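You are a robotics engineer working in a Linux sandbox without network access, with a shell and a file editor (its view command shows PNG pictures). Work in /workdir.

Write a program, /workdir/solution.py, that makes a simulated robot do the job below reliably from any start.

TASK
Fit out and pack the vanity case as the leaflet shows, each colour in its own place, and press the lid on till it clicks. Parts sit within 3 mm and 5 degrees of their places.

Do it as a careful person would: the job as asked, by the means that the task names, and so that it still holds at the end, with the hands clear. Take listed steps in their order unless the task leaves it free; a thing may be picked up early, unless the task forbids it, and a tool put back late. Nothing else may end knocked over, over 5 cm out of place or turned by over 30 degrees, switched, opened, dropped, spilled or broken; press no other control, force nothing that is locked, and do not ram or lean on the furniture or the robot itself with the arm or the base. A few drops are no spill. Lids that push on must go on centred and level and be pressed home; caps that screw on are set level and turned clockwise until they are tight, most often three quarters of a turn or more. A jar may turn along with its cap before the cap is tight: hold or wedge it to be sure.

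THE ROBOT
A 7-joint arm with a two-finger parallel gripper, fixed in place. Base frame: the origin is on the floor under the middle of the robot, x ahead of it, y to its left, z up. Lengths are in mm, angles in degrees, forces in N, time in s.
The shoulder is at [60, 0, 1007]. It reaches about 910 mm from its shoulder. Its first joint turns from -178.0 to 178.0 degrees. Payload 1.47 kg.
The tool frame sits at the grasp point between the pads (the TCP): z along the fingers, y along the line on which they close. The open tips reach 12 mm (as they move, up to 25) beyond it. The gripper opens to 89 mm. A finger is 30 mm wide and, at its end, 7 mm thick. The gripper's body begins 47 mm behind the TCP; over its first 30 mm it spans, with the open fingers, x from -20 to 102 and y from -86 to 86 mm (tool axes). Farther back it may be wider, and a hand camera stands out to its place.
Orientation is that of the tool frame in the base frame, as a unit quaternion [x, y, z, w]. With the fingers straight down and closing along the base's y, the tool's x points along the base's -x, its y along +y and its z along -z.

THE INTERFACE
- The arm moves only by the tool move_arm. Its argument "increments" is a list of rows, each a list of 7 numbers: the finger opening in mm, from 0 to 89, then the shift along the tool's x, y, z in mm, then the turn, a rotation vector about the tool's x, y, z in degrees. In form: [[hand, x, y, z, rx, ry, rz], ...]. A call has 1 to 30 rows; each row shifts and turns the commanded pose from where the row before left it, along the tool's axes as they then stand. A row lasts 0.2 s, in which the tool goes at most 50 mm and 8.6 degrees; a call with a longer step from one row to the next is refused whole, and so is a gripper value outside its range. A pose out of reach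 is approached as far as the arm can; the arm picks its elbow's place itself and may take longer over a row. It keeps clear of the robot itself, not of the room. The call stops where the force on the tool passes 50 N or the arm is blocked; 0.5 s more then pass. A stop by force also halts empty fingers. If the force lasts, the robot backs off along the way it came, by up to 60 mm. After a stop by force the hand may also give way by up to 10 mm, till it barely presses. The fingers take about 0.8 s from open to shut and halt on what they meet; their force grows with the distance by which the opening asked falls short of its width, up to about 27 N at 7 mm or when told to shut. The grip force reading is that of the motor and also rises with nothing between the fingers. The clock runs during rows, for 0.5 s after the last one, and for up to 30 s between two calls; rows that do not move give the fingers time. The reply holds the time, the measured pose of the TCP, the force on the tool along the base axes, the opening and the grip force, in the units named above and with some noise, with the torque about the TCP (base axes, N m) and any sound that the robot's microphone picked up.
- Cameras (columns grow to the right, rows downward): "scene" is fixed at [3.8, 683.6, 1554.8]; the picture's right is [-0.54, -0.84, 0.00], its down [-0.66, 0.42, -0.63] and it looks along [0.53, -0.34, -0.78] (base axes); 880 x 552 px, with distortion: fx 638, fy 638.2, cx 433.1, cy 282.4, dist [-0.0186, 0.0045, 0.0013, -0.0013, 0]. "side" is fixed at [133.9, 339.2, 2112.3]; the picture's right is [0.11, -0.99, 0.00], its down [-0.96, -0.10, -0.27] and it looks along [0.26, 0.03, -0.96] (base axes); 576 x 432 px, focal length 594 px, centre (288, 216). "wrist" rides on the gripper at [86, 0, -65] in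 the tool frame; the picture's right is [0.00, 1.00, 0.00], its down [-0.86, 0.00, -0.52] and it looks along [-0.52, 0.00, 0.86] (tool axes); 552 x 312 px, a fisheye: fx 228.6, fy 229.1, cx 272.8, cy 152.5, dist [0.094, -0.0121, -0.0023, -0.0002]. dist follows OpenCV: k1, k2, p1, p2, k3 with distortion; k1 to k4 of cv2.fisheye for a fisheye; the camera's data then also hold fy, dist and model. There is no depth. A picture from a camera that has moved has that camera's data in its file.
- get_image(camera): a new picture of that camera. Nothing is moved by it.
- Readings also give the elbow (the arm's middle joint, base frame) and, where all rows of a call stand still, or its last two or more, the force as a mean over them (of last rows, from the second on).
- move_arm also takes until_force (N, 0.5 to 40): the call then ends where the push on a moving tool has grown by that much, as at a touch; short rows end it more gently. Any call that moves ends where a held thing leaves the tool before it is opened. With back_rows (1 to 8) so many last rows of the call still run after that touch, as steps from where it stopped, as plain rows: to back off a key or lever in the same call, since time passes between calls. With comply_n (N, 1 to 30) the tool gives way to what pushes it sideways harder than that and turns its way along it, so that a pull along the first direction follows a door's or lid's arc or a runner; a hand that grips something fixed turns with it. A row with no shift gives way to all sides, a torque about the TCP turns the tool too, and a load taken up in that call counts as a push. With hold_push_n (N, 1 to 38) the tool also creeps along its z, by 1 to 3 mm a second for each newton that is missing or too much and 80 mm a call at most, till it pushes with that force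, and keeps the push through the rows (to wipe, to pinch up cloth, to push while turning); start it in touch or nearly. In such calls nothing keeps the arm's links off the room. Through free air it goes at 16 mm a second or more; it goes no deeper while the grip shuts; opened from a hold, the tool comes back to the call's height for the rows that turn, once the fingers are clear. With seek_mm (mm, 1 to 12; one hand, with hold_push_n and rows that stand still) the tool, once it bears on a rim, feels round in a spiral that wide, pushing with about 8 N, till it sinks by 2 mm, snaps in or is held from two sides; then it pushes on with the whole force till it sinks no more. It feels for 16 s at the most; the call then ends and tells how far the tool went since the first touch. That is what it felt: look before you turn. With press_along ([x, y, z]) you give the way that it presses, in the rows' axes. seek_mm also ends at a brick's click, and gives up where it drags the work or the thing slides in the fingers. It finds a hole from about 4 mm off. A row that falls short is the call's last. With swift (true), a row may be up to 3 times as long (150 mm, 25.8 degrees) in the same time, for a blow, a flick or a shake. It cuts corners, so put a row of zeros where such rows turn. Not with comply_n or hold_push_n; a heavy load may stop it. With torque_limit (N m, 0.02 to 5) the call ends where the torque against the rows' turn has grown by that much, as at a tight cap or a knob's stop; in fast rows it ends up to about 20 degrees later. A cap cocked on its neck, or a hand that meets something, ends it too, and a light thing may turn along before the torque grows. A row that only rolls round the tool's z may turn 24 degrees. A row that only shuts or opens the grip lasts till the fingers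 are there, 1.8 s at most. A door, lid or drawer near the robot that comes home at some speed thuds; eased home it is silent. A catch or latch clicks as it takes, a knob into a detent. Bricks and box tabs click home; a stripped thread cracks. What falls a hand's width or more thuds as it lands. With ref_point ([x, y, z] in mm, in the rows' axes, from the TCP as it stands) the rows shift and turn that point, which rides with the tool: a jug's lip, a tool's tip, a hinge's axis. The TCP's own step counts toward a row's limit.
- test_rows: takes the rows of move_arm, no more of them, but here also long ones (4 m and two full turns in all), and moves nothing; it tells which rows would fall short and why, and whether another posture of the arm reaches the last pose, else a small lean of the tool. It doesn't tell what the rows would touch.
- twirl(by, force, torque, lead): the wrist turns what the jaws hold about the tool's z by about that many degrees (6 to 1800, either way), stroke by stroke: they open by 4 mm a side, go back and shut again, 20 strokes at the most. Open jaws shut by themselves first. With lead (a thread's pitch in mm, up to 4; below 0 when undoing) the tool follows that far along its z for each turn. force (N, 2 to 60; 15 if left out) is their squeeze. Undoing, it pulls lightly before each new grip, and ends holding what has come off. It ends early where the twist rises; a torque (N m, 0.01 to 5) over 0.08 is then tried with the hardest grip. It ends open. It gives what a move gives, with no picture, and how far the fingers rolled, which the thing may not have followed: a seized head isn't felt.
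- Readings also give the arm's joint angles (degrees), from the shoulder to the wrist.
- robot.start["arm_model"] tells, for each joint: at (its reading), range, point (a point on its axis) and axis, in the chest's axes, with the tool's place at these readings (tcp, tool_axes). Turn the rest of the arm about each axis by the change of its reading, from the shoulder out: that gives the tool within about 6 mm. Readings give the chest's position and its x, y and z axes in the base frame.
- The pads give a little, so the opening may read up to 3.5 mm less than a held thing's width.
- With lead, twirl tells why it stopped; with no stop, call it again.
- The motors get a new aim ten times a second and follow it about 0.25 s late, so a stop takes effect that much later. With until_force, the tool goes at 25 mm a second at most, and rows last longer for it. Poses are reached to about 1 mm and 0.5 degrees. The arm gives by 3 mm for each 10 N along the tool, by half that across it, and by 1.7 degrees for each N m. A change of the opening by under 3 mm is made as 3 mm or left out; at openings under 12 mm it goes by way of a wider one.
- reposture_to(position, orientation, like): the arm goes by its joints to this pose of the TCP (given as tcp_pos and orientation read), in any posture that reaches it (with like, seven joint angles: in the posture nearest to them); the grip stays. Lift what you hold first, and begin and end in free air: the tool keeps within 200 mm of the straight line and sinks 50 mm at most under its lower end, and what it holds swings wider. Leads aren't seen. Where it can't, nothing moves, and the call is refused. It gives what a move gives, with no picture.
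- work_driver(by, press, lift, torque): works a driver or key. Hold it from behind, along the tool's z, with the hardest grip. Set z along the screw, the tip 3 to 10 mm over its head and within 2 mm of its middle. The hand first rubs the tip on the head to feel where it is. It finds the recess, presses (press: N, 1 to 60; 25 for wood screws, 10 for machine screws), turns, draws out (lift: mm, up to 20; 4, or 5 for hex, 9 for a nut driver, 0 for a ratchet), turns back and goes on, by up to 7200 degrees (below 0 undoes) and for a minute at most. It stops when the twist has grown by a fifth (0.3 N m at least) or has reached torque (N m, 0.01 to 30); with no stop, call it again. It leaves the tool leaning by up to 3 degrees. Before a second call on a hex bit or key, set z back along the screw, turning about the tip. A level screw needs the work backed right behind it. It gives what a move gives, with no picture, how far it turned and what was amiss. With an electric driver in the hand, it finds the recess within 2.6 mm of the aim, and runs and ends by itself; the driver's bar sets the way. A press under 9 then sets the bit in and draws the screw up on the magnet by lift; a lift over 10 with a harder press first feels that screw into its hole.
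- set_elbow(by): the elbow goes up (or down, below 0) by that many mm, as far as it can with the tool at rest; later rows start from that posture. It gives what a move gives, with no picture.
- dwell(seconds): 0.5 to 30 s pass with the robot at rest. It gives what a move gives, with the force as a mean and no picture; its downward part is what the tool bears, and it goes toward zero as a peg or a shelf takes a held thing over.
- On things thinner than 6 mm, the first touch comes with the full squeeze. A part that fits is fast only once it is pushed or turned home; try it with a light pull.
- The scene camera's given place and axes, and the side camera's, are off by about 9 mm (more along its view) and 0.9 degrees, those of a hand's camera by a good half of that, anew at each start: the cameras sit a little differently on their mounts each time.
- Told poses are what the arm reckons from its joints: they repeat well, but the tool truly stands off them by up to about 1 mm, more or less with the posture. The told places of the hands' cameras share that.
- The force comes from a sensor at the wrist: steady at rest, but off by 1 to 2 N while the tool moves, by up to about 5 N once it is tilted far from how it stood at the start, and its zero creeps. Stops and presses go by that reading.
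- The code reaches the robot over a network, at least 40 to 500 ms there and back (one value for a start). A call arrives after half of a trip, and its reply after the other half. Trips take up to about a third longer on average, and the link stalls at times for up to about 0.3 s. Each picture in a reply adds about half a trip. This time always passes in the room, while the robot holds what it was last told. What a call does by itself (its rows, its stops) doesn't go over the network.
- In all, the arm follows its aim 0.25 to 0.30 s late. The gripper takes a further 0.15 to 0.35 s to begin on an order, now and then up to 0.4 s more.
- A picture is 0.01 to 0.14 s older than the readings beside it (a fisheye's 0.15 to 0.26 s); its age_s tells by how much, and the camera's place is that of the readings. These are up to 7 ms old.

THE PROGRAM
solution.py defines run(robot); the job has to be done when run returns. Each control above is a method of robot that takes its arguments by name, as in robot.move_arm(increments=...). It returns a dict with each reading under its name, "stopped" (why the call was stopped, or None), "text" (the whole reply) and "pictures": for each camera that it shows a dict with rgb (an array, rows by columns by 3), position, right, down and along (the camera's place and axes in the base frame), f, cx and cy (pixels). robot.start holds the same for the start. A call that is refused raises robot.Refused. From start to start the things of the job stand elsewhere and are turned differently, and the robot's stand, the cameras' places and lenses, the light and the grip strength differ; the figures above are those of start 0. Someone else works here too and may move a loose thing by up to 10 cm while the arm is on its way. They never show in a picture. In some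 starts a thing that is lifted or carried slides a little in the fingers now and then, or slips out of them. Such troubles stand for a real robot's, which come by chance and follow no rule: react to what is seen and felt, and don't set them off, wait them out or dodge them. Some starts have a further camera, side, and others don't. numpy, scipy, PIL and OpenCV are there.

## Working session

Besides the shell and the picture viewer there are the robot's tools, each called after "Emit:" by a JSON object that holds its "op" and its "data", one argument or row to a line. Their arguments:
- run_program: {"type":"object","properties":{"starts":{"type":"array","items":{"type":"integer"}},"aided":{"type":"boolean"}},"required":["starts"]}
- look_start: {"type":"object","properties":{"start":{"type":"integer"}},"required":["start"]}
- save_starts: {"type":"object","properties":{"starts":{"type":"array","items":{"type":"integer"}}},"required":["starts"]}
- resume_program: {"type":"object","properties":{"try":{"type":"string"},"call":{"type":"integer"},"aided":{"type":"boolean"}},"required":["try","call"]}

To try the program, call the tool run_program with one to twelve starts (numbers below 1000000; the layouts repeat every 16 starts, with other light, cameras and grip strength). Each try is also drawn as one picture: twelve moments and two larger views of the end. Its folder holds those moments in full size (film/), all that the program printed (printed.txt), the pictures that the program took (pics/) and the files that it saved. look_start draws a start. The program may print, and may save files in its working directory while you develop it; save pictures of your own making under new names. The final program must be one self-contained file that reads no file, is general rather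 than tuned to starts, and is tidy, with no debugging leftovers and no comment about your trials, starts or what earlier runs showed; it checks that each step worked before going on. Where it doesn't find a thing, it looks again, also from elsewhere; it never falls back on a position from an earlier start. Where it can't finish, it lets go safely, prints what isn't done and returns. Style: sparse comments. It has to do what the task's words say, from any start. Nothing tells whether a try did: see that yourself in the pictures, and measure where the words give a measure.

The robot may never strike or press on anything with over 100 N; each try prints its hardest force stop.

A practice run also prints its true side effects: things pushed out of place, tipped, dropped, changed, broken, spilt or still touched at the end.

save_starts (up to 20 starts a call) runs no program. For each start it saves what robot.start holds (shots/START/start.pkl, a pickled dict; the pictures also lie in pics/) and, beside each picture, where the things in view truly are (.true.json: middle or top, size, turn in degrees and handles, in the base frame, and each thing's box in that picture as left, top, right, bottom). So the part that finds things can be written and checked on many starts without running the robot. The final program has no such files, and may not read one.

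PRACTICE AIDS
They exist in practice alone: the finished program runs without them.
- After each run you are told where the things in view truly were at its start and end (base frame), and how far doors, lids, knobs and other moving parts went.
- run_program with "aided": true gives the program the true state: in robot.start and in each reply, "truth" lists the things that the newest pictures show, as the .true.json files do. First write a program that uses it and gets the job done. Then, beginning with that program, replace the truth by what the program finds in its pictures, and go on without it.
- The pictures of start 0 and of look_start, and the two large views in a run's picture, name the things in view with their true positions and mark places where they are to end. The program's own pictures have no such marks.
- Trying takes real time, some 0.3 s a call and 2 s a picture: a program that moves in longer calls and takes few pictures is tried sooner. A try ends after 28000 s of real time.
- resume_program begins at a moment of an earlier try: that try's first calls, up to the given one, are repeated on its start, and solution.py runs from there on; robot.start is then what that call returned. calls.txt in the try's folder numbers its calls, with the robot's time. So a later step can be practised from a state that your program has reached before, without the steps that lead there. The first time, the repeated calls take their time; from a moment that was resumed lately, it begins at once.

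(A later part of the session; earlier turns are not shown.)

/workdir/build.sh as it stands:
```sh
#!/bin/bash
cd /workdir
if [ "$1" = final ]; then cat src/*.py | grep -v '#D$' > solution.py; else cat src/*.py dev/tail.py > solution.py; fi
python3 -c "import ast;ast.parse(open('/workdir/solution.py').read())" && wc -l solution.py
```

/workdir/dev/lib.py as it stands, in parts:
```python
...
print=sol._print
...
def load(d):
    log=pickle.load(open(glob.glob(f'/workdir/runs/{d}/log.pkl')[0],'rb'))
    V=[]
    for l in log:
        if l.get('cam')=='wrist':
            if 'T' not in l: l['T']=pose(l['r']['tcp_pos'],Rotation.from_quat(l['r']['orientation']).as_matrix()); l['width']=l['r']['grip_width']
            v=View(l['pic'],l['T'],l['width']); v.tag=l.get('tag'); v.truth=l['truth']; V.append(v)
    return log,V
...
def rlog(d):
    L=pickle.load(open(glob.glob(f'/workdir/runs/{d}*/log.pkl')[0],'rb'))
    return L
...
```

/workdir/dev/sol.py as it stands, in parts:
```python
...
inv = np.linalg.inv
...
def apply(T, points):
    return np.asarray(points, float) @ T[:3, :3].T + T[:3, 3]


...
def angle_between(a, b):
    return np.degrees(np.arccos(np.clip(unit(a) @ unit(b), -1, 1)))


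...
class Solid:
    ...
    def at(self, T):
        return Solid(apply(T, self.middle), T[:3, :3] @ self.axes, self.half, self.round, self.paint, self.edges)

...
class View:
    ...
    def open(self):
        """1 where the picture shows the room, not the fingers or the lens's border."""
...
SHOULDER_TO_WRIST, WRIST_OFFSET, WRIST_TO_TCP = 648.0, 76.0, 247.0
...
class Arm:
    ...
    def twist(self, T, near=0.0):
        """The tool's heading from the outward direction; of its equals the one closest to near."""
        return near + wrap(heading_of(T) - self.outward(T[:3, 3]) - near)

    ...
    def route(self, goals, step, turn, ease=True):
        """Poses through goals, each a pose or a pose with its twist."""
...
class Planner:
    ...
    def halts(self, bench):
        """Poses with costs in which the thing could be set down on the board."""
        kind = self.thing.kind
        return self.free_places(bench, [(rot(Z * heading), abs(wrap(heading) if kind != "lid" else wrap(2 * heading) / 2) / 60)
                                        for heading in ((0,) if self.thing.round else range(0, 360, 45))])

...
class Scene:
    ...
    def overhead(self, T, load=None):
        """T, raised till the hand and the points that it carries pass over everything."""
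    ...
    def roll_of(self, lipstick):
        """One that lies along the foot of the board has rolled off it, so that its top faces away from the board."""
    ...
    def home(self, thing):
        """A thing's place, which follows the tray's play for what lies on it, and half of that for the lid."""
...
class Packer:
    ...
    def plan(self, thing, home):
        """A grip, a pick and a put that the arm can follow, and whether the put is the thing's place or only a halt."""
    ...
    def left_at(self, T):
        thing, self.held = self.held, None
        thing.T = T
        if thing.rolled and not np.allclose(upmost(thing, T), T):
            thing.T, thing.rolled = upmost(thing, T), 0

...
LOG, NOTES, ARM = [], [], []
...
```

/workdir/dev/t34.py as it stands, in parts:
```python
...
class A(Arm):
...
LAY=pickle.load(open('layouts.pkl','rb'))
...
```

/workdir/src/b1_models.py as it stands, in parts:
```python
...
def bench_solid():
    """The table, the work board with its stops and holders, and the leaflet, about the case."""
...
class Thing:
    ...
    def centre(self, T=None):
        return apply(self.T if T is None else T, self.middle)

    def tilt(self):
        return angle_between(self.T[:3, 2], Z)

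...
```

```bash
cd /workdir; cat src/b3_search.py; ls runs | tail -8; grep -n "silver" runs/031_start134/notes.txt | head -20
```

```text
class Appearance:
    """Points on a thing's paints and edges, for scoring many poses at once."""

    def __init__(self, thing):
        solid, random = thing.solid, np.random.default_rng(0)
        P, N, area, piece = solid.skin(np.clip(thing.size.max() / 25, 3, 6))
        bare = solid.distances(P + 0.4 * N).min(1) > 0.1
        self.skins = {}
        for paint in sorted(set(solid.paint)):
            which = random.permutation(np.flatnonzero(bare & (solid.paint[piece] == paint)))[:70]
            self.skins[paint] = np.float32(P[which]), np.float32(N[which]), np.float32(area[which])
        P, tangent, a, b, _ = solid.creases(4)
        which = random.permutation(np.flatnonzero(solid.distances(P + 0.5 * (a + b)).min(1) > 0.2))[:130]
        self.creases = [np.float32(column[which]) for column in (P, tangent, a, b)]

    def scores(self, R, p, views):
        """How well colours and edges agree, for poses with axes R and origins p."""
        turn, p = np.float32(R.transpose(0, 2, 1)), np.float32(p)[:, None]
        shares = np.array([0.4 if paint in PALE else 1.0 for paint in self.skins])
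        total = np.zeros(len(p))
        for view in views:
            eye = (np.float32(view.eye) - p) @ np.float32(R)
            for share, (paint, (P, N, area)) in zip(shares / shares.sum(), self.skins.items()):
                uv = view.project(P @ turn + p)
                weight = np.maximum((unit(eye - P) * N).sum(2), 0) * area * sample(view.open(), uv, nearest=True)
                total += share * (weight * sample(view.likeness(paint), uv)).sum(1) / (weight.sum(1) + 0.04 * area.sum())
            P, tangent, a, b = self.creases
            uv = view.project(P @ turn + p)
            run = unit(view.project((P + tangent) @ turn + p) - uv)
            weight = (np.maximum(((eye - P) * a).sum(2), ((eye - P) * b).sum(2)) > 0) * sample(view.open(), uv, nearest=True)
            grain = sample(view.grain(), uv)
            match = grain[..., 0] * (run[..., 1] ** 2 - run[..., 0] ** 2) - 2 * grain[..., 1] * run[..., 0] * run[..., 1]
            total += (2.0 if shares.max() < 1 else 1.3) * (weight * match).sum(1) / (weight.sum(1) + 10)
        return total / max(len(views), 1)

    def score(self, T, views):
        return self.scores(T[None, :3, :3], T[None, :3, 3], views)[0]


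appearance = functools.cache(Appearance)


def best_views(views, point, count):
    """The views that show a point from nearest and most nearly above."""
    def cost(view):
        d = view.eye - point
        return np.linalg.norm(d) + np.hypot(d[0], d[1]) * 0.5
    return sorted((view for view in views if view.shows(point)), key=cost)[:count]


def breed(thing, R, p, views, random, rounds=(1, 0.7, 0.5, 0.3), count=120):
    """The best pose after scattering new ones about the best so far, less widely in each round."""
    turn = np.degrees(7 / thing.size.max()) * np.array({"case": Z, "divider": (4, 1, 1)}.get(thing.kind, 1))
    shift = (10, 2.5, 2.5) if thing.kind == "divider" else 2.5
    score = appearance(thing).scores(R, p, views)
    for scale in rounds:
        elite = np.argsort(-score)[:12]
        parent = random.choice(elite, count)
        spin = R[parent] @ Rotation.from_rotvec(random.normal(0, scale, (count, 3)) * turn, degrees=True).as_matrix()
        moved = p[parent] + (R[parent] - spin) @ thing.middle + np.einsum("kij,kj->ki", spin, random.normal(0, scale, (count, 3)) * shift)
        R, p = np.concatenate([R[elite], spin]), np.concatenate([p[elite], moved])
        score = np.concatenate([score[elite], appearance(thing).scores(spin, moved, views)])
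    return pose(p[score.argmax()], R[score.argmax()])


def guess_case(case, views):
    """Rough poses for the case at the large pink patches of some views, each with its score, the likeliest first."""
    random, guesses, count = np.random.default_rng(0), [], 1500
    for view in views:
        mask = cv2.morphologyEx(np.uint8(view.likeness("pink") > 0.3) & view.open(), cv2.MORPH_OPEN, np.ones((7, 7)))
        _, labels, stats, _ = cv2.connectedComponentsWithStats(mask)
        for k in np.argsort(-stats[1:, 4])[:3] + 1:
            if stats[k, 4] < 500:
                continue
            pixels = np.argwhere(labels == k)[:, ::-1]
            rays = view.rays(pixels[random.integers(len(pixels), size=(count, 3))].mean(1))
            level = random.uniform(*WORK_HEIGHTS, count)
            p = view.eye + rays * ((level + 40 - view.eye[2]) / np.minimum(rays[:, 2], -0.1))[:, None] - 40 * Z
            R = Rotation.from_euler("Z", random.uniform(0, 180, (count, 1)), degrees=True).as_matrix()
            seeing = [v for v in views if v is view or v.shows(np.median(p, axis=0))]
            T = breed(case, R, p, seeing, random, (4, 4, 3, 2, 2, 1, 1, 0.5), 200)
            filled = sample(mask, view.project(apply(T, box(95, 60, (69, 70)).skin(15)[0])), nearest=True).mean()
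            guesses.append((filled * appearance(case).score(T, seeing), T))
    return sorted(guesses, key=lambda guess: -guess[0])


class Search:
    """Finds a thing anywhere in some views: poses are drawn at patches of its colours, bred and fitted."""

    def __init__(self, thing, views, world, bench):
        self.thing, self.views, self.world, self.bench = thing, views, world, bench
        self.random = np.random.default_rng(len(views))

    def patches(self):
        """Groups of rays through patches of the thing's colours that nothing known accounts for."""
        groups, level = [], self.bench[2, 3] + self.thing.size[2] * 0.7
        for view, paint in itertools.product(self.views, self.thing.keys):
            mask = np.uint8(view.likeness(paint) > 0.4) & view.open()
            if paint in PALE:
                mask &= (view.standing_out(0, 45 if paint == "silver" else 80) > 0.25) & (view.tones[..., 0] > -0.1)
            alike = (paint, "paper", "wood", *(PALE if paint in PALE else ("yellow",) if paint == "gold" else ()))
            _, labels, stats, middles = cv2.connectedComponentsWithStats(mask)
            points = view.on_level(middles[1:], level)
            local = apply(inv(self.bench), points)
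            area = stats[1:, 4] * (np.linalg.norm(points - view.eye, axis=1) / view.focal[0]) ** 2
            for k in np.flatnonzero((area > 25) & (area < 2.5 * np.prod(np.sort(self.thing.size)[1:])) & (stats[1:, 4] > 5)
                                    & (np.abs(local[:, 0]) < 560) & (np.abs(local[:, 1] + 70) < 250)):
                pixels = np.argwhere(labels == k + 1)[:, ::-1]
                rays = view.rays(pixels[self.random.integers(len(pixels), size=30)])
                rays = rays[~np.isin(self.world.paint[self.world.cast(view.eye, rays, -1.5)[1]], alike)]
                if len(rays) < 12:
                    continue
                group = next((g for g in groups if np.linalg.norm(g[0] - points[k]) < 30), None)
                if group is None:
                    group = (points[k], [])
                    groups.append(group)
                group[1].append((view, paint, rays))
        return sorted(groups, key=lambda group: -len(group[1]))[:24]

    def resting(self, over, count):
        """Ways in which the thing might lie, turned over by some angle or, if that is None, anyhow."""
        kind, random = self.thing.kind, self.random
        if over is None and kind not in ("tray", "lid"):
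            return Rotation.from_quat(random.normal(size=(count, 4))).as_matrix()
        heading = random.uniform(-180, 180, count)
        if over is None:
            leans = random.normal(0, 8, (count, 2)) + random.uniform(-45, 45, (count, 1)) * np.eye(2)[random.integers(2, size=count)] * (1, 0.6)
            return Rotation.from_euler("ZXY", np.column_stack([heading, leans]), degrees=True).as_matrix()
        if kind == "divider" and not over:
            heading[::2] = bearing(self.bench[:3, 0]) + 90.0 * (random.random(len(heading[::2])) < 0.3)
        limit = {"lipstick": 18, "compact": 20, "lid": 5, "tray": 4, "divider": over / 12}.get(kind, 0)
        roll = over + random.normal(0, 22, count) * (kind == "divider" and over > 0) * (random.random(count) < 0.6)
        lean = random.normal(0, 1, (count, 3)) * [1, 1, 0] * limit * (random.random((count, 1)) < 0.4)
        return (Rotation.from_rotvec(lean, degrees=True)
                * Rotation.from_euler("ZX", np.column_stack([heading, roll]), degrees=True)).as_matrix()

    def grounds(self, point):
        """The heights of what a thing near a point might rest on, the lowest first."""
        above = point + 300 * Z + np.vstack([np.zeros((3, 3)), 22 * circle(22, 25)])
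        ground = [p[2] - self.world.cast(p, -Z[None])[0][0] for p in above]
        if self.thing.size[0] > 100 and np.all(np.abs(apply(inv(self.bench), point)[:2]) < (150, 115)):
            ground += [self.bench[2, 3] + RIM] * 5
        return np.sort(np.clip(ground, self.bench[2, 3] - BOARD_HEIGHT, self.bench[2, 3] + 90))

    def draw(self, R, grounds, sources):
        """Origins for axes R that put the thing on some ground and its colour on some ray."""
        height = self.random.choice(grounds, len(R)) - (R[:, 2] @ self.thing.corners[::3].T).min(1)
        p = np.zeros((len(R), 3))
        for k, (view, paint, rays) in enumerate(sources):
            part = slice(k, None, len(sources))
            P, N, _ = appearance(self.thing).skins[paint]
            facing = R[part, 2] @ N.T + self.random.random((len(R[part]), len(N)))
            anchor = np.einsum("kij,kj->ki", R[part], P[facing.argmax(1)])
            ray = rays[self.random.integers(len(rays), size=len(anchor))]
            p[part] = view.eye + ray * ((height[part] + anchor[:, 2] - view.eye[2]) / ray[:, 2])[:, None] - anchor
        return p

    def rate(self, T, views, give=(20, 20, 20, 10, 10, 10)):
        """The fit that starts at T, with a merit from its edges, its colours and how it rests."""
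        thing = self.thing
        fit = Fit(thing, T, views, self.world, give, reaches=(2.5, 1.5, 1, 1))
        gap = self.world.distances(apply(fit.T, np.vstack([thing.corners[::2], thing.middle]))).min()
        distance = min((np.linalg.norm(view.eye - thing.centre(fit.T)) for view in views), default=0)
        fit.merit = fit.quality + appearance(thing).score(fit.T, views) / 2 - 0.08 * max(abs(gap) - 2.5, 0) - max(distance - 400, 0) / 300
        return fit

    def notch_darkness(self, T, views):
        """The long divider is notched from above, the short ones from below."""
        notches, heights = ((-35, 35), range(24, 38, 2)) if self.thing.size[0] > 200 else ((0,), range(4, 18, 2))
        points = np.array([[[(x + aside, 0, z) for aside in (-7, 7, -1, 0, 1)] for z in heights] for x in notches])
        light = np.array([sample(view.tones, view.project(apply(T, points)))[..., 0] for view in views])
        return np.sum(light[..., :2].mean(-1) - light[..., 2:].min(-1)) if views else 0.0

    def other_way(self, T, views, doubt=0.0):
        """T end for end if the views show a lipstick's band nearer to its other end, else None."""
        if self.thing.kind != "lipstick":
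            return None
        T, evidence = upmost(self.thing, T), 0.0
        ends = apply(T, [[[(BAND + side * x, y, 19.4) for y in range(-6, 7, 3)] for x in (30.5, 32, 33.5, 35)] for side in (-1, 1)])
        for view in views:
            uv, sight = view.project(ends), ends[:, :, 2].reshape(-1, 3) - view.eye
            hidden = self.world.cast(view.eye, unit(sight))[0] < np.linalg.norm(sight, axis=1) - 1
            if sample(view.open(), uv, nearest=True).all() and not hidden.any():
                near, far = np.linalg.norm(np.diff(sample(view.tones, uv).mean(2), axis=1), axis=2).sum(1)
                evidence += (far - near) / (far + near + 0.1)
        note("ends", self.thing.name, evidence)  #D
        return T @ turned(np.eye(4), 180 * Z, BAND * X) if evidence > doubt else None

    def better_way_round(self, fit, views):
        thing = self.thing
        if thing.kind == "divider" and angle_between(fit.T[:3, 2], Z) > 30:
            fit.T = max(fit.T, fit.T @ turned(np.eye(4), 180 * X, thing.middle), key=lambda T: self.notch_darkness(T, views))
            fit.merit -= 0.5 * (self.notch_darkness(fit.T, views) < 3)
        if thing.kind not in ("lipstick", "tray", "pot", "compact"):
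            return fit
        axis = fit.T[:3, 2] if thing.kind == "tray" else np.cross(fit.T[:3, 2 if thing.round else 0], [0.01, 0, 1])
        return max(fit, self.rate(turned(fit.T, 180 * unit(axis), thing.centre(fit.T)), views), key=lambda f: f.merit)

    def run(self, effort=1):
        """The likeliest fits, the best first."""
        thing, starts, fits = self.thing, [], []
        large = thing.size.max() > 100
        ways = [0] + [LYING.get(thing.kind)] * (thing.kind in ("bottle", "pot", "divider")) + [None] * (effort > 1 and thing.kind != "divider")
        rounds = (4, 4, 3, 3, 2, 2, 1.5, 1) * (effort > 1 and thing.kind in ("tray", "lid")) + (1, 0.7, 0.5, 0.3)
        for point, sources in self.patches():
            views, grounds = best_views(self.views, point, 3), self.grounds(point)
            for share, over in itertools.product(range(effort), ways):
                R = self.resting(over, 500 if large or over is None else 250)
                p = self.draw(R, grounds[:len(grounds) // (share + 1)], sources)
                free = self.world.distances(p + R @ thing.middle).min(1) > thing.size.min() / 2 - 6
                score = appearance(thing).scores(R, p, views[:2]) * (free | large)
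                elite = np.argsort(-score)[:40]
                starts.append((score.max(), R[elite], p[elite], views))
        bred = [breed(thing, R, p, views, self.random, rounds) for _, R, p, views in sorted(starts, key=lambda s: -s[0])[:4 * effort]]
        if thing.T is not None:
            bred.append(breed(thing, thing.T[None, :3, :3], thing.T[None, :3, 3], best_views(self.views, thing.centre(), 3),
                              self.random, (3, 2, 2, 1.5, 1, 0.7, 0.5, 0.3)))
        for T in bred:
            views = best_views(self.views, thing.centre(T), 3)
            fits.append(self.better_way_round(self.rate(T, views), views))
            if thing.kind in ("lipstick", "compact") and abs(upmost(thing, fits[-1].T)[2, 2]) < 0.75:
                fits[-1].merit -= 0.25
        return sorted(fits, key=lambda fit: -fit.merit)
030_start127
031_start128
031_start130
031_start134
031_start135
031_start137
031_start138
031_start139
19:  49.3 p10  locate silver lipstick [0.95 0.95 0.37] err [0.4 1.1 1.3] yaw 0 tilt 90
20:  49.3 p10  ends silver lipstick -1.75
21:  49.3 p10  silver, black [ 0.29 -0.92]
22:  49.3 p10  roll silver lipstick [ 12.08 -26.73   0.  ] -7.03 0.91
164: 722.7 p69  recheck silver lipstick 0.85 0.45 50 2.26 err [ 0.4 -0.8  1.3] yaw 1 tilt 90
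165: 722.7 p69  ends silver lipstick 0.00
166: 731.6 p69  take silver lipstick 74.10 [-0.3  -0.03  0.18] [1.6 0.3 0.9] [-20.  28. -14. 125.  80.  56.  36.]
169: 744.2 p70  PRINT silver lipstick: the arm stopped: out of reach
171: 748.0 p70  PRINT silver lipstick: the arm stopped: out of reach
174: 775.5 p72  locate silver lipstick [1.34 1.33 1.33] err [ 0.5 -1.2 -0.5] yaw -0 tilt 92
175: 775.5 p72  ends silver lipstick -1.26
179: 785.0 p73  recheck silver lipstick 1.36 0.75 102 0.40 err [ 0.6 -1.5 -0.4] yaw 0 tilt 92
180: 785.0 p73  ends silver lipstick 0.00
181: 792.8 p73  take silver lipstick 20.10 [-0.81 -0.   -0.02] [0.2 0.1 0.7] [ 13.   7.  14. 140.  -2.  36.  -4.]
183: 794.9 p74  PRINT silver lipstick: the fingers did not close on it as planned
184: 807.0 p76  locate silver lipstick [1.45] err [ 0.2 -0.4 -0. ] yaw 0 tilt 92
185: 807.0 p76  ends silver lipstick -1.44
189: 814.3 p77  recheck silver lipstick 1.40 0.80 102 0.82 err [ 0.2 -0.2 -0. ] yaw 1 tilt 92
190: 814.3 p77  ends silver lipstick 0.00
191: 822.2 p77  take silver lipstick 20.10 [-0.86 -0.13 -0.1 ] [0.6 0.  0.5] [  2.   8.  25. 140.  -6.  37.  -1.]
```

```bash
cd /workdir; awk 'NR>=1' runs/031_start134/notes.txt | grep -n -A48 "tray: in place" | cut -c1-260; cat dev/t39.py; cat dev/lib.py
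```

```text
162: 712.3 p68  PRINT tray: in place
163- 712.3 p68  plan 14.55 (3 4.92 6.64 89 83)
164- 722.7 p69  recheck silver lipstick 0.85 0.45 50 2.26 err [ 0.4 -0.8  1.3] yaw 1 tilt 90
165- 722.7 p69  ends silver lipstick 0.00
166- 731.6 p69  take silver lipstick 74.10 [-0.3  -0.03  0.18] [1.6 0.3 0.9] [-20.  28. -14. 125.  80.  56.  36.]
167- 731.6 p70  in hand 1.27 1.27 0.57 111 [ 0.38 -0.02 -0.22] [-0.   -0.04  0.  ] 74.10 err [-0.4 -1.3  1.3] yaw 1 tilt 90
168- 738.9 p70  REPLY None None 74.10 [379.  121.9 918.2] True
169- 744.2 p70  PRINT silver lipstick: the arm stopped: out of reach
170- 745.5 p70  REPLY None None 74.10 [379.1 121.6 918.2] True
171- 748.0 p70  PRINT silver lipstick: the arm stopped: out of reach
172- 761.5 p70  contorted [ -1.  -32.5  39.9 171.  139.6  11.4 -28.4]
173- 769.2 p70  straightened [ 22.7  -5.4  -1.8 101.3  -0.3  84.    0.4]
174- 775.5 p72  locate silver lipstick [1.34 1.33 1.33] err [ 0.5 -1.2 -0.5] yaw -0 tilt 92
175- 775.5 p72  ends silver lipstick -1.26
176- 775.5 p72  plan inf None
177- 775.5 p72  plan 0.81 (0 0.04 0.76 38 29)
178- 775.5 p72  plan 3.43 (0.30 0.00 3.13 38 24)
179- 785.0 p73  recheck silver lipstick 1.36 0.75 102 0.40 err [ 0.6 -1.5 -0.4] yaw 0 tilt 92
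180- 785.0 p73  ends silver lipstick 0.00
181- 792.8 p73  take silver lipstick 20.10 [-0.81 -0.   -0.02] [0.2 0.1 0.7] [ 13.   7.  14. 140.  -2.  36.  -4.]
182- 792.8 p74  in hand 0.07 0.52 0.45 8 [13.9  -0.   -0.04] [-0.    0.02 -0.  ] 20.10 err [ -3.2 -14.2  -0.4] yaw 0 tilt 90
183- 794.9 p74  PRINT silver lipstick: the fingers did not close on it as planned
184- 807.0 p76  locate silver lipstick [1.45] err [ 0.2 -0.4 -0. ] yaw 0 tilt 92
185- 807.0 p76  ends silver lipstick -1.44
186- 807.0 p76  plan inf None
187- 807.0 p76  plan 0.81 (0 0.05 0.76 38 29)
188- 807.0 p76  plan 3.43 (0.30 0.00 3.13 38 24)
189- 814.3 p77  recheck silver lipstick 1.40 0.80 102 0.82 err [ 0.2 -0.2 -0. ] yaw 1 tilt 92
190- 814.3 p77  ends silver lipstick 0.00
191- 822.2 p77  take silver lipstick 20.10 [-0.86 -0.13 -0.1 ] [0.6 0.  0.5] [  2.   8.  25. 140.  -6.  37.  -1.]
192- 822.2 p78  in hand 0.08 0.08 0.00 0 [-0. -0.  0.] [0. 0. 0.] 20.10 err [-0.1  0.1  0.2] yaw 0 tilt 91
193- 824.5 p78  PRINT silver lipstick: the fingers did not close on it as planned
194- 836.7 p80  locate silver lipstick [1.44] err [ 0.4 -0.6 -0.4] yaw -0 tilt 92
195- 836.7 p80  ends silver lipstick -1.47
196- 836.7 p80  plan inf None
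197- 836.7 p80  plan 0.88 (0 0.11 0.77 38 29)
198- 836.7 p80  plan 3.43 (0.30 0.00 3.13 38 24)
199- 843.6 p81  recheck silver lipstick 1.35 0.77 102 0.83 err [ 0.5 -0.2 -0.4] yaw 0 tilt 92
200- 843.6 p81  ends silver lipstick 0.00
201- 851.6 p81  take silver lipstick 20.10 [-0.07 -0.32  0.09] [0.5 0.2 0.2] [-10.   9.  36. 140.  -9.  37.   0.]
202- 851.6 p82  in hand 0.09 0.53 0.44 15 [21.78  0.   -0.09] [-0.    0.06  0.  ] 20.10 err [ -4.8 -22.2  -0.4] yaw -0 tilt 89
203- 853.9 p82  PRINT silver lipstick: the fingers did not close on it as planned
204- 866.0 p84  locate silver lipstick [1.46] err [ 0.2 -1.2 -0.5] yaw -1 tilt 92
205- 866.0 p84  ends silver lipstick -1.51
206- 866.0 p84  plan inf None
207- 866.0 p84  plan 0.95 (0 0.18 0.77 38 29)
208- 866.0 p84  plan 3.43 (0.30 0.00 3.13 38 24)
209- 873.5 p85  recheck silver lipstick 1.33 0.75 102 0.65 err [ 0.1 -0.9 -0.5] yaw 0 tilt 92
210- 873.5 p85  ends silver lipstick 0.00
from t34 import *
for k in sorted(LAY):
    l=LAY[k]
    S=Scene(A()); S.bench,S.case.T=l['bench'],l['case']; S.fixtures=bench_solid().at(S.bench)
    for t,T in zip(S.things,l['things']): t.T,t.lost=T,False
    for th in S.things:
        if th.kind=='lipstick': th.rolled=S.roll_of(th)
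    for th in S.things:
        if not th.rolled: continue
        for t in S.things[:S.things.index(th)]: t.T=S.home(t); t.done=True
        P=Packer.__new__(Packer); P.arm=S.arm; P.scene=S; P.placings,P.halts=collections.Counter(),collections.Counter()
        print(k,th.name,th.rolled,apply(inv(S.bench),th.centre()).round())
        for n in range(5):
            NOTES.clear(); t0=time.time()
            g,pick,put,direct=P.plan(th,True); P.held=th; P.left_at(put.T); P.halts[th]+=not direct
            d=lambda s:f"lean {angle_between(s.tool[:3,2],-Z):.0f} cam {s.tool[2,0]:.2f} tw {S.arm.twist(s.tool):.0f} open {s.opening} cost {s.cost:.1f}"
            print('    ',direct,th.rolled,'g',g.cost,g.width,'|',d(pick),'|',d(put),apply(inv(S.bench),th.centre()).round(),f'tilt {th.tilt():.0f} {time.time()-t0:.0f}s')
            if direct: break
import pickle, glob, time, sys
src=''.join(open(f).read() for f in sorted(glob.glob('/workdir/src/*.py'))+['/workdir/dev/tail.py'])
import os
if open('/workdir/dev/sol.py').read()!=src: open('/workdir/dev/sol.py.%d'%os.getpid(),'w').write(src); os.replace('/workdir/dev/sol.py.%d'%os.getpid(),'/workdir/dev/sol.py')
sys.path.insert(0,'/workdir/dev')
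from sol import *
import sol
print=sol._print
np.set_printoptions(suppress=True,linewidth=200,precision=2)
def load(d):
    log=pickle.load(open(glob.glob(f'/workdir/runs/{d}/log.pkl')[0],'rb'))
    V=[]
    for l in log:
        if l.get('cam')=='wrist':
            if 'T' not in l: l['T']=pose(l['r']['tcp_pos'],Rotation.from_quat(l['r']['orientation']).as_matrix()); l['width']=l['r']['grip_width']
            v=View(l['pic'],l['T'],l['width']); v.tag=l.get('tag'); v.truth=l['truth']; V.append(v)
    return log,V
def tile(ims,cols):
    ims=list(ims); h=max(i.shape[0] for i in ims); w=max(i.shape[1] for i in ims)
    ims=[np.pad(i,((0,h-i.shape[0]),(0,w-i.shape[1]),(0,0))) for i in ims]
    while len(ims)%cols: ims.append(ims[0]*0)
    return np.vstack([np.hstack(ims[i:i+cols]) for i in range(0,len(ims),cols)])
def save(im,f='/workdir/v/a.png'): cv2.imwrite(f,im[...,::-1])
def draw(e,T,size=300,gain=1.5,text=''):
    v=e.view; uv=v.project(apply(T,e.points)); c=(uv.min(0)+uv.max(0))/2; r=max((uv.max(0)-uv.min(0)).max()/2+8,20); k=size/2/r
    M=np.array([[k,0,size/2-k*c[0]],[0,k,size/2-k*c[1]]])
    im=np.clip(cv2.warpAffine(v.rgb*(0.6+0.4*v.open()[...,None]).astype(np.float32),M,(size,size),flags=cv2.INTER_CUBIC)*gain,0,255).astype(np.uint8)
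    for p,s in zip(uv,e.support):
        q=M@[*p,1]; cv2.circle(im,(int(q[0]*16),int(q[1]*16)),20,(0,255,0) if s>.5 else (255,0,255),-1,cv2.LINE_AA,4)
    cv2.putText(im,text,(3,14),0,0.45,(255,255,0))
    return im
def truth_of0(th,truth):
    w=th.name.split()
    key={'bottle':w[0]+' mini','pot':w[0]+' travel','lipstick':w[0]+' square','tray':'tray','compact':'compact','lid':'case lid','divider':' '.join(w[-2:]),'case':'xx'}[th.kind]
    c=[t for t in truth if key in t['name']]
    if 'short' in key and len(c)==2: c.sort(key=lambda t:t['centre'][0]-t['centre'][1]); c=[c[w[0]=='right']]
    return c[0] if c else None
def true_pose(th,t):
    R=rot(Z*t['yaw'])
    return pose(np.array(t['centre'])-R@th.middle,R)
def new_case(T):
    c=Thing('case','case',case_solid(),'pink',np.eye(4)); c.T=T; return c
def prepared(d):
    log,V=load(d); C=log[0]['C']; case=new_case(C)
    import os
    f=f'/workdir/runs/{d}/cal.pkl'
    if os.path.exists(f): e,case.T=pickle.load(open(f,'rb'))
    else:
        e,q=calibrate(case,V[:10],bench_solid().at(C),np.zeros(6),(10,8,6,4,2.5,1.5,1,1)); pickle.dump((e,case.T),open(f,'wb'))
    for v in V: v.mount(e)
    return log,V,case
RUNS=[d.split('/')[-1] for d in sorted(glob.glob('/workdir/runs/009*'))]
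def nearest(V,c,n=4):
    ok=[v for v in V if sample(v.open(),v.project(c[None]),True)[0]]
    return sorted(ok,key=lambda v:np.linalg.norm(v.eye-c))[:n]
def true_world(log,V,case):
    things=list(leaflet_steps()); tr={}
    for th in things:
        t=truth_of0(th,log[0]['truth']); th.t=t; th.T=true_pose(th,t)
        if th.kind=='divider' : pass
    return things
def others(things,case,th):
    return union([bench_solid().at(case.T),case.solid.at(case.T)]+[t.solid.at(t.T) for t in things if t is not th and t.T is not None])
def rlog(d):
    L=pickle.load(open(glob.glob(f'/workdir/runs/{d}*/log.pkl')[0],'rb'))
    return L
def rview(L,i):
    l=L[i]; v=View(dict(l['pic'],rgb=cv2.imdecode(l['pic']['rgb'],-1)),l['T'],l['width']); v.mount(L[-1]['error']); v.balance(L[-1]['cast']); return v
def rscene(L,i):
    S=Scene(None); l=L[i]; S.case.T=l['case']; S.bench=L[-1]['bench']; S.fixtures=bench_solid().at(S.bench); S.error=L[-1]['error']; S.cast=L[-1]['cast']
    for t,(T,d) in zip(S.things,l['things']): t.T,t.done,t.lost=T,d,T is None
    TRUTH[0]=l['truth']
    return S
def named(S,n): return [t for t in S.things if n in t.name][0]
```

```bash
cd /workdir; ls runs/031_start134 | head; awk '$0 ~ / 7[2-6][0-9]\./' runs/031_start134/calls.txt | cut -c1-220 | head -40; cat dev/t34.py | head -40; cat dev/mkresume.py; cat dev/ed.py
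```

```text
calls.txt
film
film.png
log.pkl
notes.txt
pics
printed.txt
solution.py
323 722.7 s move_arm
324 723.0 s get_image
325 726.2 s move_arm
326 729.3 s move_arm
327 731.6 s move_arm
328 731.9 s get_image
329 734.9 s move_arm
330 738.9 s move_arm
331 743.0 s move_arm
332 744.2 s dwell
333 745.5 s dwell
334 746.7 s move_arm
335 748.0 s dwell
336 754.8 s move_arm
337 756.0 s move_arm
338 757.2 s dwell
339 758.9 s move_arm
340 761.5 s move_arm
341 764.5 s move_arm
342 768.0 s reposture_to
343 769.2 s dwell
"""t34.py FIRST LAST [kinds]: chains of plans from random landing places, ideal execution"""
from lib import *
class A(Arm):
    def __init__(s): s.shoulder=np.array([60,0,1007.])
    def can_follow(s,w): return True
    def contorted(s): return False
RUNS={}
for d in sorted(glob.glob('/workdir/runs/0*/log.pkl')):
    n=d.split('/')[-2]
    if n[:3]>='014' and n[:3] not in ('019','022','023','024','026') and n!='020_start104' and n!='020_start111': RUNS[int(n.split('start')[1])%16]=n
if not os.path.exists('layouts.pkl'):
    out={}
    for k,n in RUNS.items():
        L=rlog(n); i=next(i for i,l in enumerate(L) if i>10 and all(T is not None for T,_ in l['things']))
        out[k]=dict(bench=L[-1]['bench'],case=L[i]['case'],things=[T for T,_ in L[i]['things']])
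    pickle.dump(out,open('layouts.pkl','wb'))
LAY=pickle.load(open('layouts.pkl','rb'))
def setup(seed,kinds):
    rnd=np.random.default_rng(seed); k=sorted(LAY)[seed%len(LAY)]; l=LAY[k]
    S=Scene(A()); S.bench,S.case.T=l['bench'],l['case']; S.fixtures=bench_solid().at(S.bench)
    for t,T in zip(S.things,l['things']): t.T,t.lost=T,False
    th=rnd.choice([t for t in S.things if t.kind in kinds])
    for t in S.things[:S.things.index(th)]: t.T=S.home(t); t.done=True
    W=S.world(th); src=apply(inv(S.bench),th.centre()); dst=th.place[:3,3]
    for _ in range(500):
        p=src[:2]+(dst-src)[:2]*rnd.uniform(0,.35)+rnd.normal(0,45,2)
        if seed>=1000: p=np.array([rnd.uniform(115,380)*(-1 if th.kind in ('bottle','pot') else 1),rnd.uniform(-70,100)])
        over={'bottle':102.5,'pot':rnd.choice([90,90,90,0,180]),'compact':rnd.choice([0,180]),'divider':90}.get(th.kind,0)
        R=rot(Z*rnd.uniform(0,360))@rot(X*over); P=(th.corners-th.middle)@R.T+[*p,0]
        on=abs(p[0])<365 and -230<p[1]<110
        if p[1]<-255 or (abs(p[0])<112 and abs(p[1])<77): continue
        T=S.bench@pose(np.array([*p,-P[:,2].min()-18*(not on)+0.3+(4 if seed>=1000 and S.tray.solid.at(S.tray.T).distances(apply(S.bench,[[*p,2]])).min()<0 else 0)])-R@th.middle,R)
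        if W.distances(apply(T,np.vstack([th.corners,th.solid.skin(6)[0]]))).min()>0.1: break
    th.T=T
    P=Packer.__new__(Packer); P.arm=S.arm; P.scene=S; P.placings,P.halts=collections.Counter(),collections.Counter()
    return k,S,th,P
def chain(seed,kinds):
    k,S,th,P=setup(seed,kinds); steps=[]; t0=time.time(); start=apply(inv(S.bench),th.centre()).round(); tilt=th.tilt(); yaw=wrap(bearing(th.T[:3,2 if th.round else 0])+45)
    def push(thing,tool,shift): thing.T=shifted(thing.T,shift-5*unit(shift)); steps.append(f'push{np.linalg.norm(shift):.0f}')
    def aside(o):
"""mkresume.py RUN PIC [hookfile]: debug build that starts from picture PIC of RUN with that run's state"""
from lib import *
import subprocess, base64
run,i=sys.argv[1],int(sys.argv[2]); L=rlog(run); l=L[i]
state=dict(error=L[-1]['error'].tolist(),cast=np.asarray(L[-1]['cast']).tolist(),bench=L[-1]['bench'].tolist(),case=l['case'].tolist(),things=[(None if T is None else T.tolist(),bool(d)) for T,d in l['things']])
calls=[x.split() for x in open(f'/workdir/runs/{run}/calls.txt')]; pics=[c[0] for c in calls if c[-1]=='get_image']
subprocess.run(['/workdir/build.sh'])
with open('/workdir/solution.py','a') as f:
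    f.write(f'''
STATE = {state!r}
def _resume_init(self, robot):
    self.robot, self.shoulder, self.heard = robot, np.array([59.8, 0, 1007.1]), ""
    self.read(robot.dwell(seconds=0.5)); self.aim = self.T; self.opening = float(self.width); ARM[:] = [self]
Arm.__init__ = _resume_init
def _restore(S):
    S.error, S.cast, S.bench, S.case.T = np.array(STATE['error']), np.float32(STATE['cast']), np.array(STATE['bench']), np.array(STATE['case'])
    S.fixtures = bench_solid().at(S.bench)
    for t, (T, d) in zip(S.things, STATE['things']): t.T, t.done, t.lost = None if T is None else np.array(T), d, not d
Scene.find_case, Scene.take_stock = _restore, lambda S: None
''')
    for extra in sys.argv[3:]: f.write((open(extra).read() if extra.endswith('.py') else extra)+'\n')
print('call',pics[i])
def edit(p,*pairs):
    p='/workdir/src/'+p; s=open(p).read()
    for a,b in zip(pairs[::2],pairs[1::2]):
        assert s.count(a)==1,(p,a,s.count(a))
        s=s.replace(a,b)
    open(p,'w').write(s)
def between(p,a,b,new):
    p='/workdir/src/'+p; s=open(p).read(); i=s.index(a); j=s.index(b,i) if b else len(s); open(p,'w').write(s[:i]+new+s[j:])
```

```bash
cd /workdir/dev; export OMP_NUM_THREADS=1; python3 - <<'E'
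from lib import *
L=rlog('031_start134')
st=pickle.load(open('/workdir/shots/6/start.pkl','rb'))
m=st['arm_model']
for k in m: print(k, m[k])
for i in (69,70,71):
    T=L[i]['T']; print(i,T[:3,3],T[:3,2],T[:3,0], L[i]['tag'])
print(L[-1]['bench'])
E
```

```text
at [91.75, -12.58, 1.18, 115.92, 0.26, 76.65, -87.16]
range [[-175.0, 175.0], [-116.0, 118.0], [-175.0, 175.0], [-3.0, 181.0], [-175.0, 175.0], [-95.0, 178.0], [-175.0, 175.0]]
point [[60.0, 0.0, 0.0], [60.0, 0.0, 0.0], [62.0, -63.8, 286.0], [59.3, -12.6, 297.4], [41.5, 338.1, 293.7], [41.5, 338.1, 293.7], [37.8, 414.0, 196.7]]
axis [[0.0, 0.0, 1.0], [-0.9995, -0.0306, 0.0], [0.0067, -0.2176, 0.976], [-0.9987, -0.0506, -0.0045], [-0.0482, 0.9718, -0.2309], [-0.9988, -0.0496, -0.0001], [0.0001, 0.0, -1.0]]
slides [False, False, False, False, False, False, False]
tcp [37.8, 414.0, 46.9]
tool_axes [[-1.0, 0.0, -0.0001], [0.0, 1.0, 0.0], [0.0001, 0.0, -1.0]]
69 [ 532.7 -143.3  916.7] [ 0.52  0.55 -0.66] [-0.46 -0.47 -0.75] ['confirm', 'move', 'fit']
70 [ 531.2 -145.1  765.7] [ 0.51  0.55 -0.66] [-0.45 -0.47 -0.75] ['check_take', 'take', 'move']
71 [333.9 154.2 906. ] [ 0.17  0.41 -0.89] [0.64 0.64 0.42] ['look_from', 'close_views', 'find']
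[[  0.71   0.71   0.   456.79]
 [ -0.71   0.71   0.   314.64]
 [  0.     0.     1.   758.33]
 [  0.     0.     0.     1.  ]]
```

```bash
cd /workdir/dev; export OMP_NUM_THREADS=1; cat > t40.py <<'E'
from t34 import *
def rad(T): return np.linalg.norm((T[:3,3]-WRIST_TO_TCP*T[:3,2]-np.array([60,0,1007.]))[:2])
for k in sorted(LAY):
    l=LAY[k]
    S=Scene(A()); S.bench,S.case.T=l['bench'],l['case']; S.fixtures=bench_solid().at(S.bench)
    for t,T in zip(S.things,l['things']): t.T,t.lost=T,False
    for th in S.things:
        if th.kind=='lipstick': th.rolled=S.roll_of(th)
    for th in S.things:
        if not th.rolled: continue
        for t in S.things[:S.things.index(th)]: t.T=S.home(t); t.done=True
        P=Packer.__new__(Packer); P.arm=S.arm; P.scene=S; P.placings,P.halts=collections.Counter(),collections.Counter()
        print(k,th.name,th.rolled,apply(inv(S.bench),th.centre()).round(), 'case', S.bench[:2,3].round())
        for n in range(5):
            NOTES.clear(); t0=time.time()
            g,pick,put,direct=P.plan(th,True); P.held=th; P.left_at(put.T); P.halts[th]+=not direct
            a,b=S.overhead(pick.tool),S.overhead(put.tool)
            S.arm.aim=a; S.arm.present_twist=lambda: S.arm.twist(a)
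            path=S.arm.route([(b,S.arm.twist(b))],22,5.5)
            d=lambda s:f"lean {angle_between(s.tool[:3,2],-Z):.0f} r {rad(s.tool):.0f} cam {s.tool[2,0]:.2f} tw {S.arm.twist(s.tool):.0f} cost {s.cost:.1f}"
            print('    ',direct,th.rolled,'g',g.cost,g.width,'|',d(pick),'|',d(put),apply(inv(S.bench),th.centre()).round(),f'tilt {th.tilt():.0f} min r {min(map(rad,path)):.0f}')
            if direct: break
E
python3 t40.py
```

```text
0 silver lipstick 90.0 [ 184. -257.   -8.] case [635. 421.]
     False 0 g 2.5 74 | lean 51 r 345 cam 0.78 tw 17 cost 4.9 | lean 35 r 690 cam -0.57 tw -12 cost 5.0 [-220. -180.   11.] tilt 6 min r 345
     True 0 g 0.3 20 | lean 6 r 508 cam 0.00 tw 78 cost 0.1 | lean 0 r 662 cam 0.00 tw 95 cost 2.8 [-52. -45.  76.] tilt 0 min r 512
2 silver lipstick -90.0 [ 122. -260.   -7.] case [668. 243.]
     False 0 g 3 74 | lean 52 r 386 cam -0.78 tw -138 cost 6.2 | lean 41 r 328 cam 0.66 tw 4 cost 3.9 [-220. -100.   10.] tilt 0 min r 299
     True 0 g 0.3 20 | lean 0 r 503 cam 0.00 tw -86 cost 0.0 | lean 0 r 594 cam 0.00 tw -70 cost 2.7 [-52. -45.  76.] tilt 0 min r 505
6 silver lipstick -90.0 [ 376. -256.   -8.] case [457. 316.]
     False 0 g 3 74 | lean 41 r 452 cam -0.66 tw -118 cost 4.3 | lean 49 r 387 cam 0.75 tw -66 cost 8.2 [-200. -100.   11.] tilt 6 min r 179
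     True 0 g 0.3 20 | lean 6 r 441 cam -0.00 tw 26 cost 0.1 | lean 0 r 460 cam 0.00 tw 91 cost 2.8 [-52. -45.  76.] tilt 0 min r 441
7 black lipstick -90.0 [ 248. -260.   -8.] case [633. 280.]
     False 0 g 3 74 | lean 50 r 475 cam 0.77 tw 54 cost 4.1 | lean 41 r 655 cam -0.66 tw -88 cost 4.1 [ 240. -160.   10.] tilt 0 min r 477
     True 0 g 0.3 20 | lean 0 r 630 cam 0.00 tw 0 cost 0.0 | lean 0 r 666 cam 0.00 tw -76 cost 2.7 [-52.  45.  76.] tilt 0 min r 620
9 orange lipstick 90.0 [ 321. -263.   -8.] case [633. 279.]
     False 0 g 2 74 | lean 50 r 555 cam 0.76 tw 61 cost 4.1 | lean 35 r 578 cam -0.57 tw -2 cost 5.3 [-220. -180.   11.] tilt 6 min r 438
     True 0 g 0.3 20 | lean 6 r 396 cam 0.00 tw -92 cost 0.1 | lean 0 r 623 cam 0.00 tw -76 cost 0.0 [-51.   0.  76.] tilt 0 min r 400
10 silver lipstick -90.0 [ 142. -263.   -7.] case [634. 350.]
     False 0 g 2 74 | lean 56 r 340 cam 0.83 tw 35 cost 5.3 | lean 34 r 548 cam -0.56 tw 84 cost 4.8 [-200. -140.   10.] tilt 0 min r 301
     True 0 g 0.3 20 | lean 0 r 515 cam -0.00 tw -5 cost 0.0 | lean 0 r 618 cam 0.00 tw 100 cost 2.9 [-51. -45.  76.] tilt 0 min r 516
11 silver lipstick -90.0 [ 137. -251.   -8.] case [598. 387.]
     False 0 g 2.5 74 | lean 44 r 329 cam 0.70 tw 30 cost 5.4 | lean 35 r 571 cam -0.57 tw 78 cost 6.3 [-200. -140.   11.] tilt 6 min r 310
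     True 0 g 0.3 20 | lean 6 r 518 cam -0.00 tw -10 cost 0.1 | lean 0 r 612 cam 0.00 tw 95 cost 2.8 [-52. -45.  76.] tilt 0 min r 519
```

```bash
cd /workdir; grep -h "in hand" runs/0{29,30,31}_*/notes.txt | awk '{print $8}' | sort -n | awk '{a[NR]=$1} END{print NR, a[1],a[5],a[10],a[20],a[30],a[50],a[int(NR/4)],a[int(NR/2)],a[NR]}'; grep "in hand" runs/0{29,30,31}_*/notes.txt | grep -v start134 | awk '$9<45' | cut -c1-200 | head -30
```

```text
882 0 0 0 39 47 50 70 130 459
runs/029_start102/notes.txt: 432.3 p38  in hand 0.55 0.55 0.42 17 [0.41 0.   0.07] [-0.    0.03  0.  ] 16.50 err [ 1.9 -1.3 -0.2] yaw -95 tilt 0
runs/029_start96/notes.txt: 314.2 p30  in hand 0.68 0.68 0.33 43 [-0.02 -0.01 -0.01] [-0.02 -1.77 -0.  ] 16.30 err [ 0.1 -1.7 -0. ] yaw -49 tilt 1
runs/029_start96/notes.txt: 357.2 p35  in hand 0.73 0.89 0.41 39 [-1.53 -0.01  5.45] [  0.01 -11.03   0.  ] 16.00 err [-1.4 -3.8 -5.1] yaw -27 tilt 2
runs/029_start96/notes.txt: 390.6 p38  in hand 0.69 0.69 0.57 23 [-0.31 -0.01 -0.01] [0.   0.01 0.  ] 16.30 err [-1.1 -0.8  0.2] yaw -27 tilt 0
runs/030_start110/notes.txt: 364.1 p33  in hand 0.51 0.51 0.35 35 [-0.17  0.   -0.05] [ 0.  0. -0.] 16.60 err [ 0.8 -0.2 -0.1] yaw 71 tilt 0
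runs/030_start110/notes.txt: 446.9 p42  in hand 0.77 0.77 0.64 32 [0.84 0.01 0.19] [ 0.   -0.04 -0.  ] 39.60 err [-0.4  0.3 -0.2] yaw -136 tilt 0
runs/030_start113/notes.txt: 611.4 p45  in hand 0.70 0.70 0.49 44 [ 0.05 -0.01 -0.05] [-0.01 -0.03 -0.  ] 16.40 err [-0.5  0.6  1.1] yaw 179 tilt 0
runs/030_start114/notes.txt: 311.9 p29  in hand 0.78 0.78 0.46 42 [0.42 0.02 0.1 ] [ 0.01 -0.    0.  ] 16.30 err [-0.6 -0.7  0.9] yaw 89 tilt 0
runs/030_start118/notes.txt: 324.2 p28  in hand 0.72 0.72 0.48 44 [-0.02  0.02 -0.  ] [ 0.01 -0.01 -0.  ] 16.40 err [-0.1  0.3  0.3] yaw -165 tilt 0
runs/031_start135/notes.txt: 293.5 p27  in hand 0.78 0.78 0.45 44 [0.5  0.01 0.07] [-0.   -0.03  0.  ] 16.30 err [0.5 0.7 0.1] yaw -76 tilt 1
```

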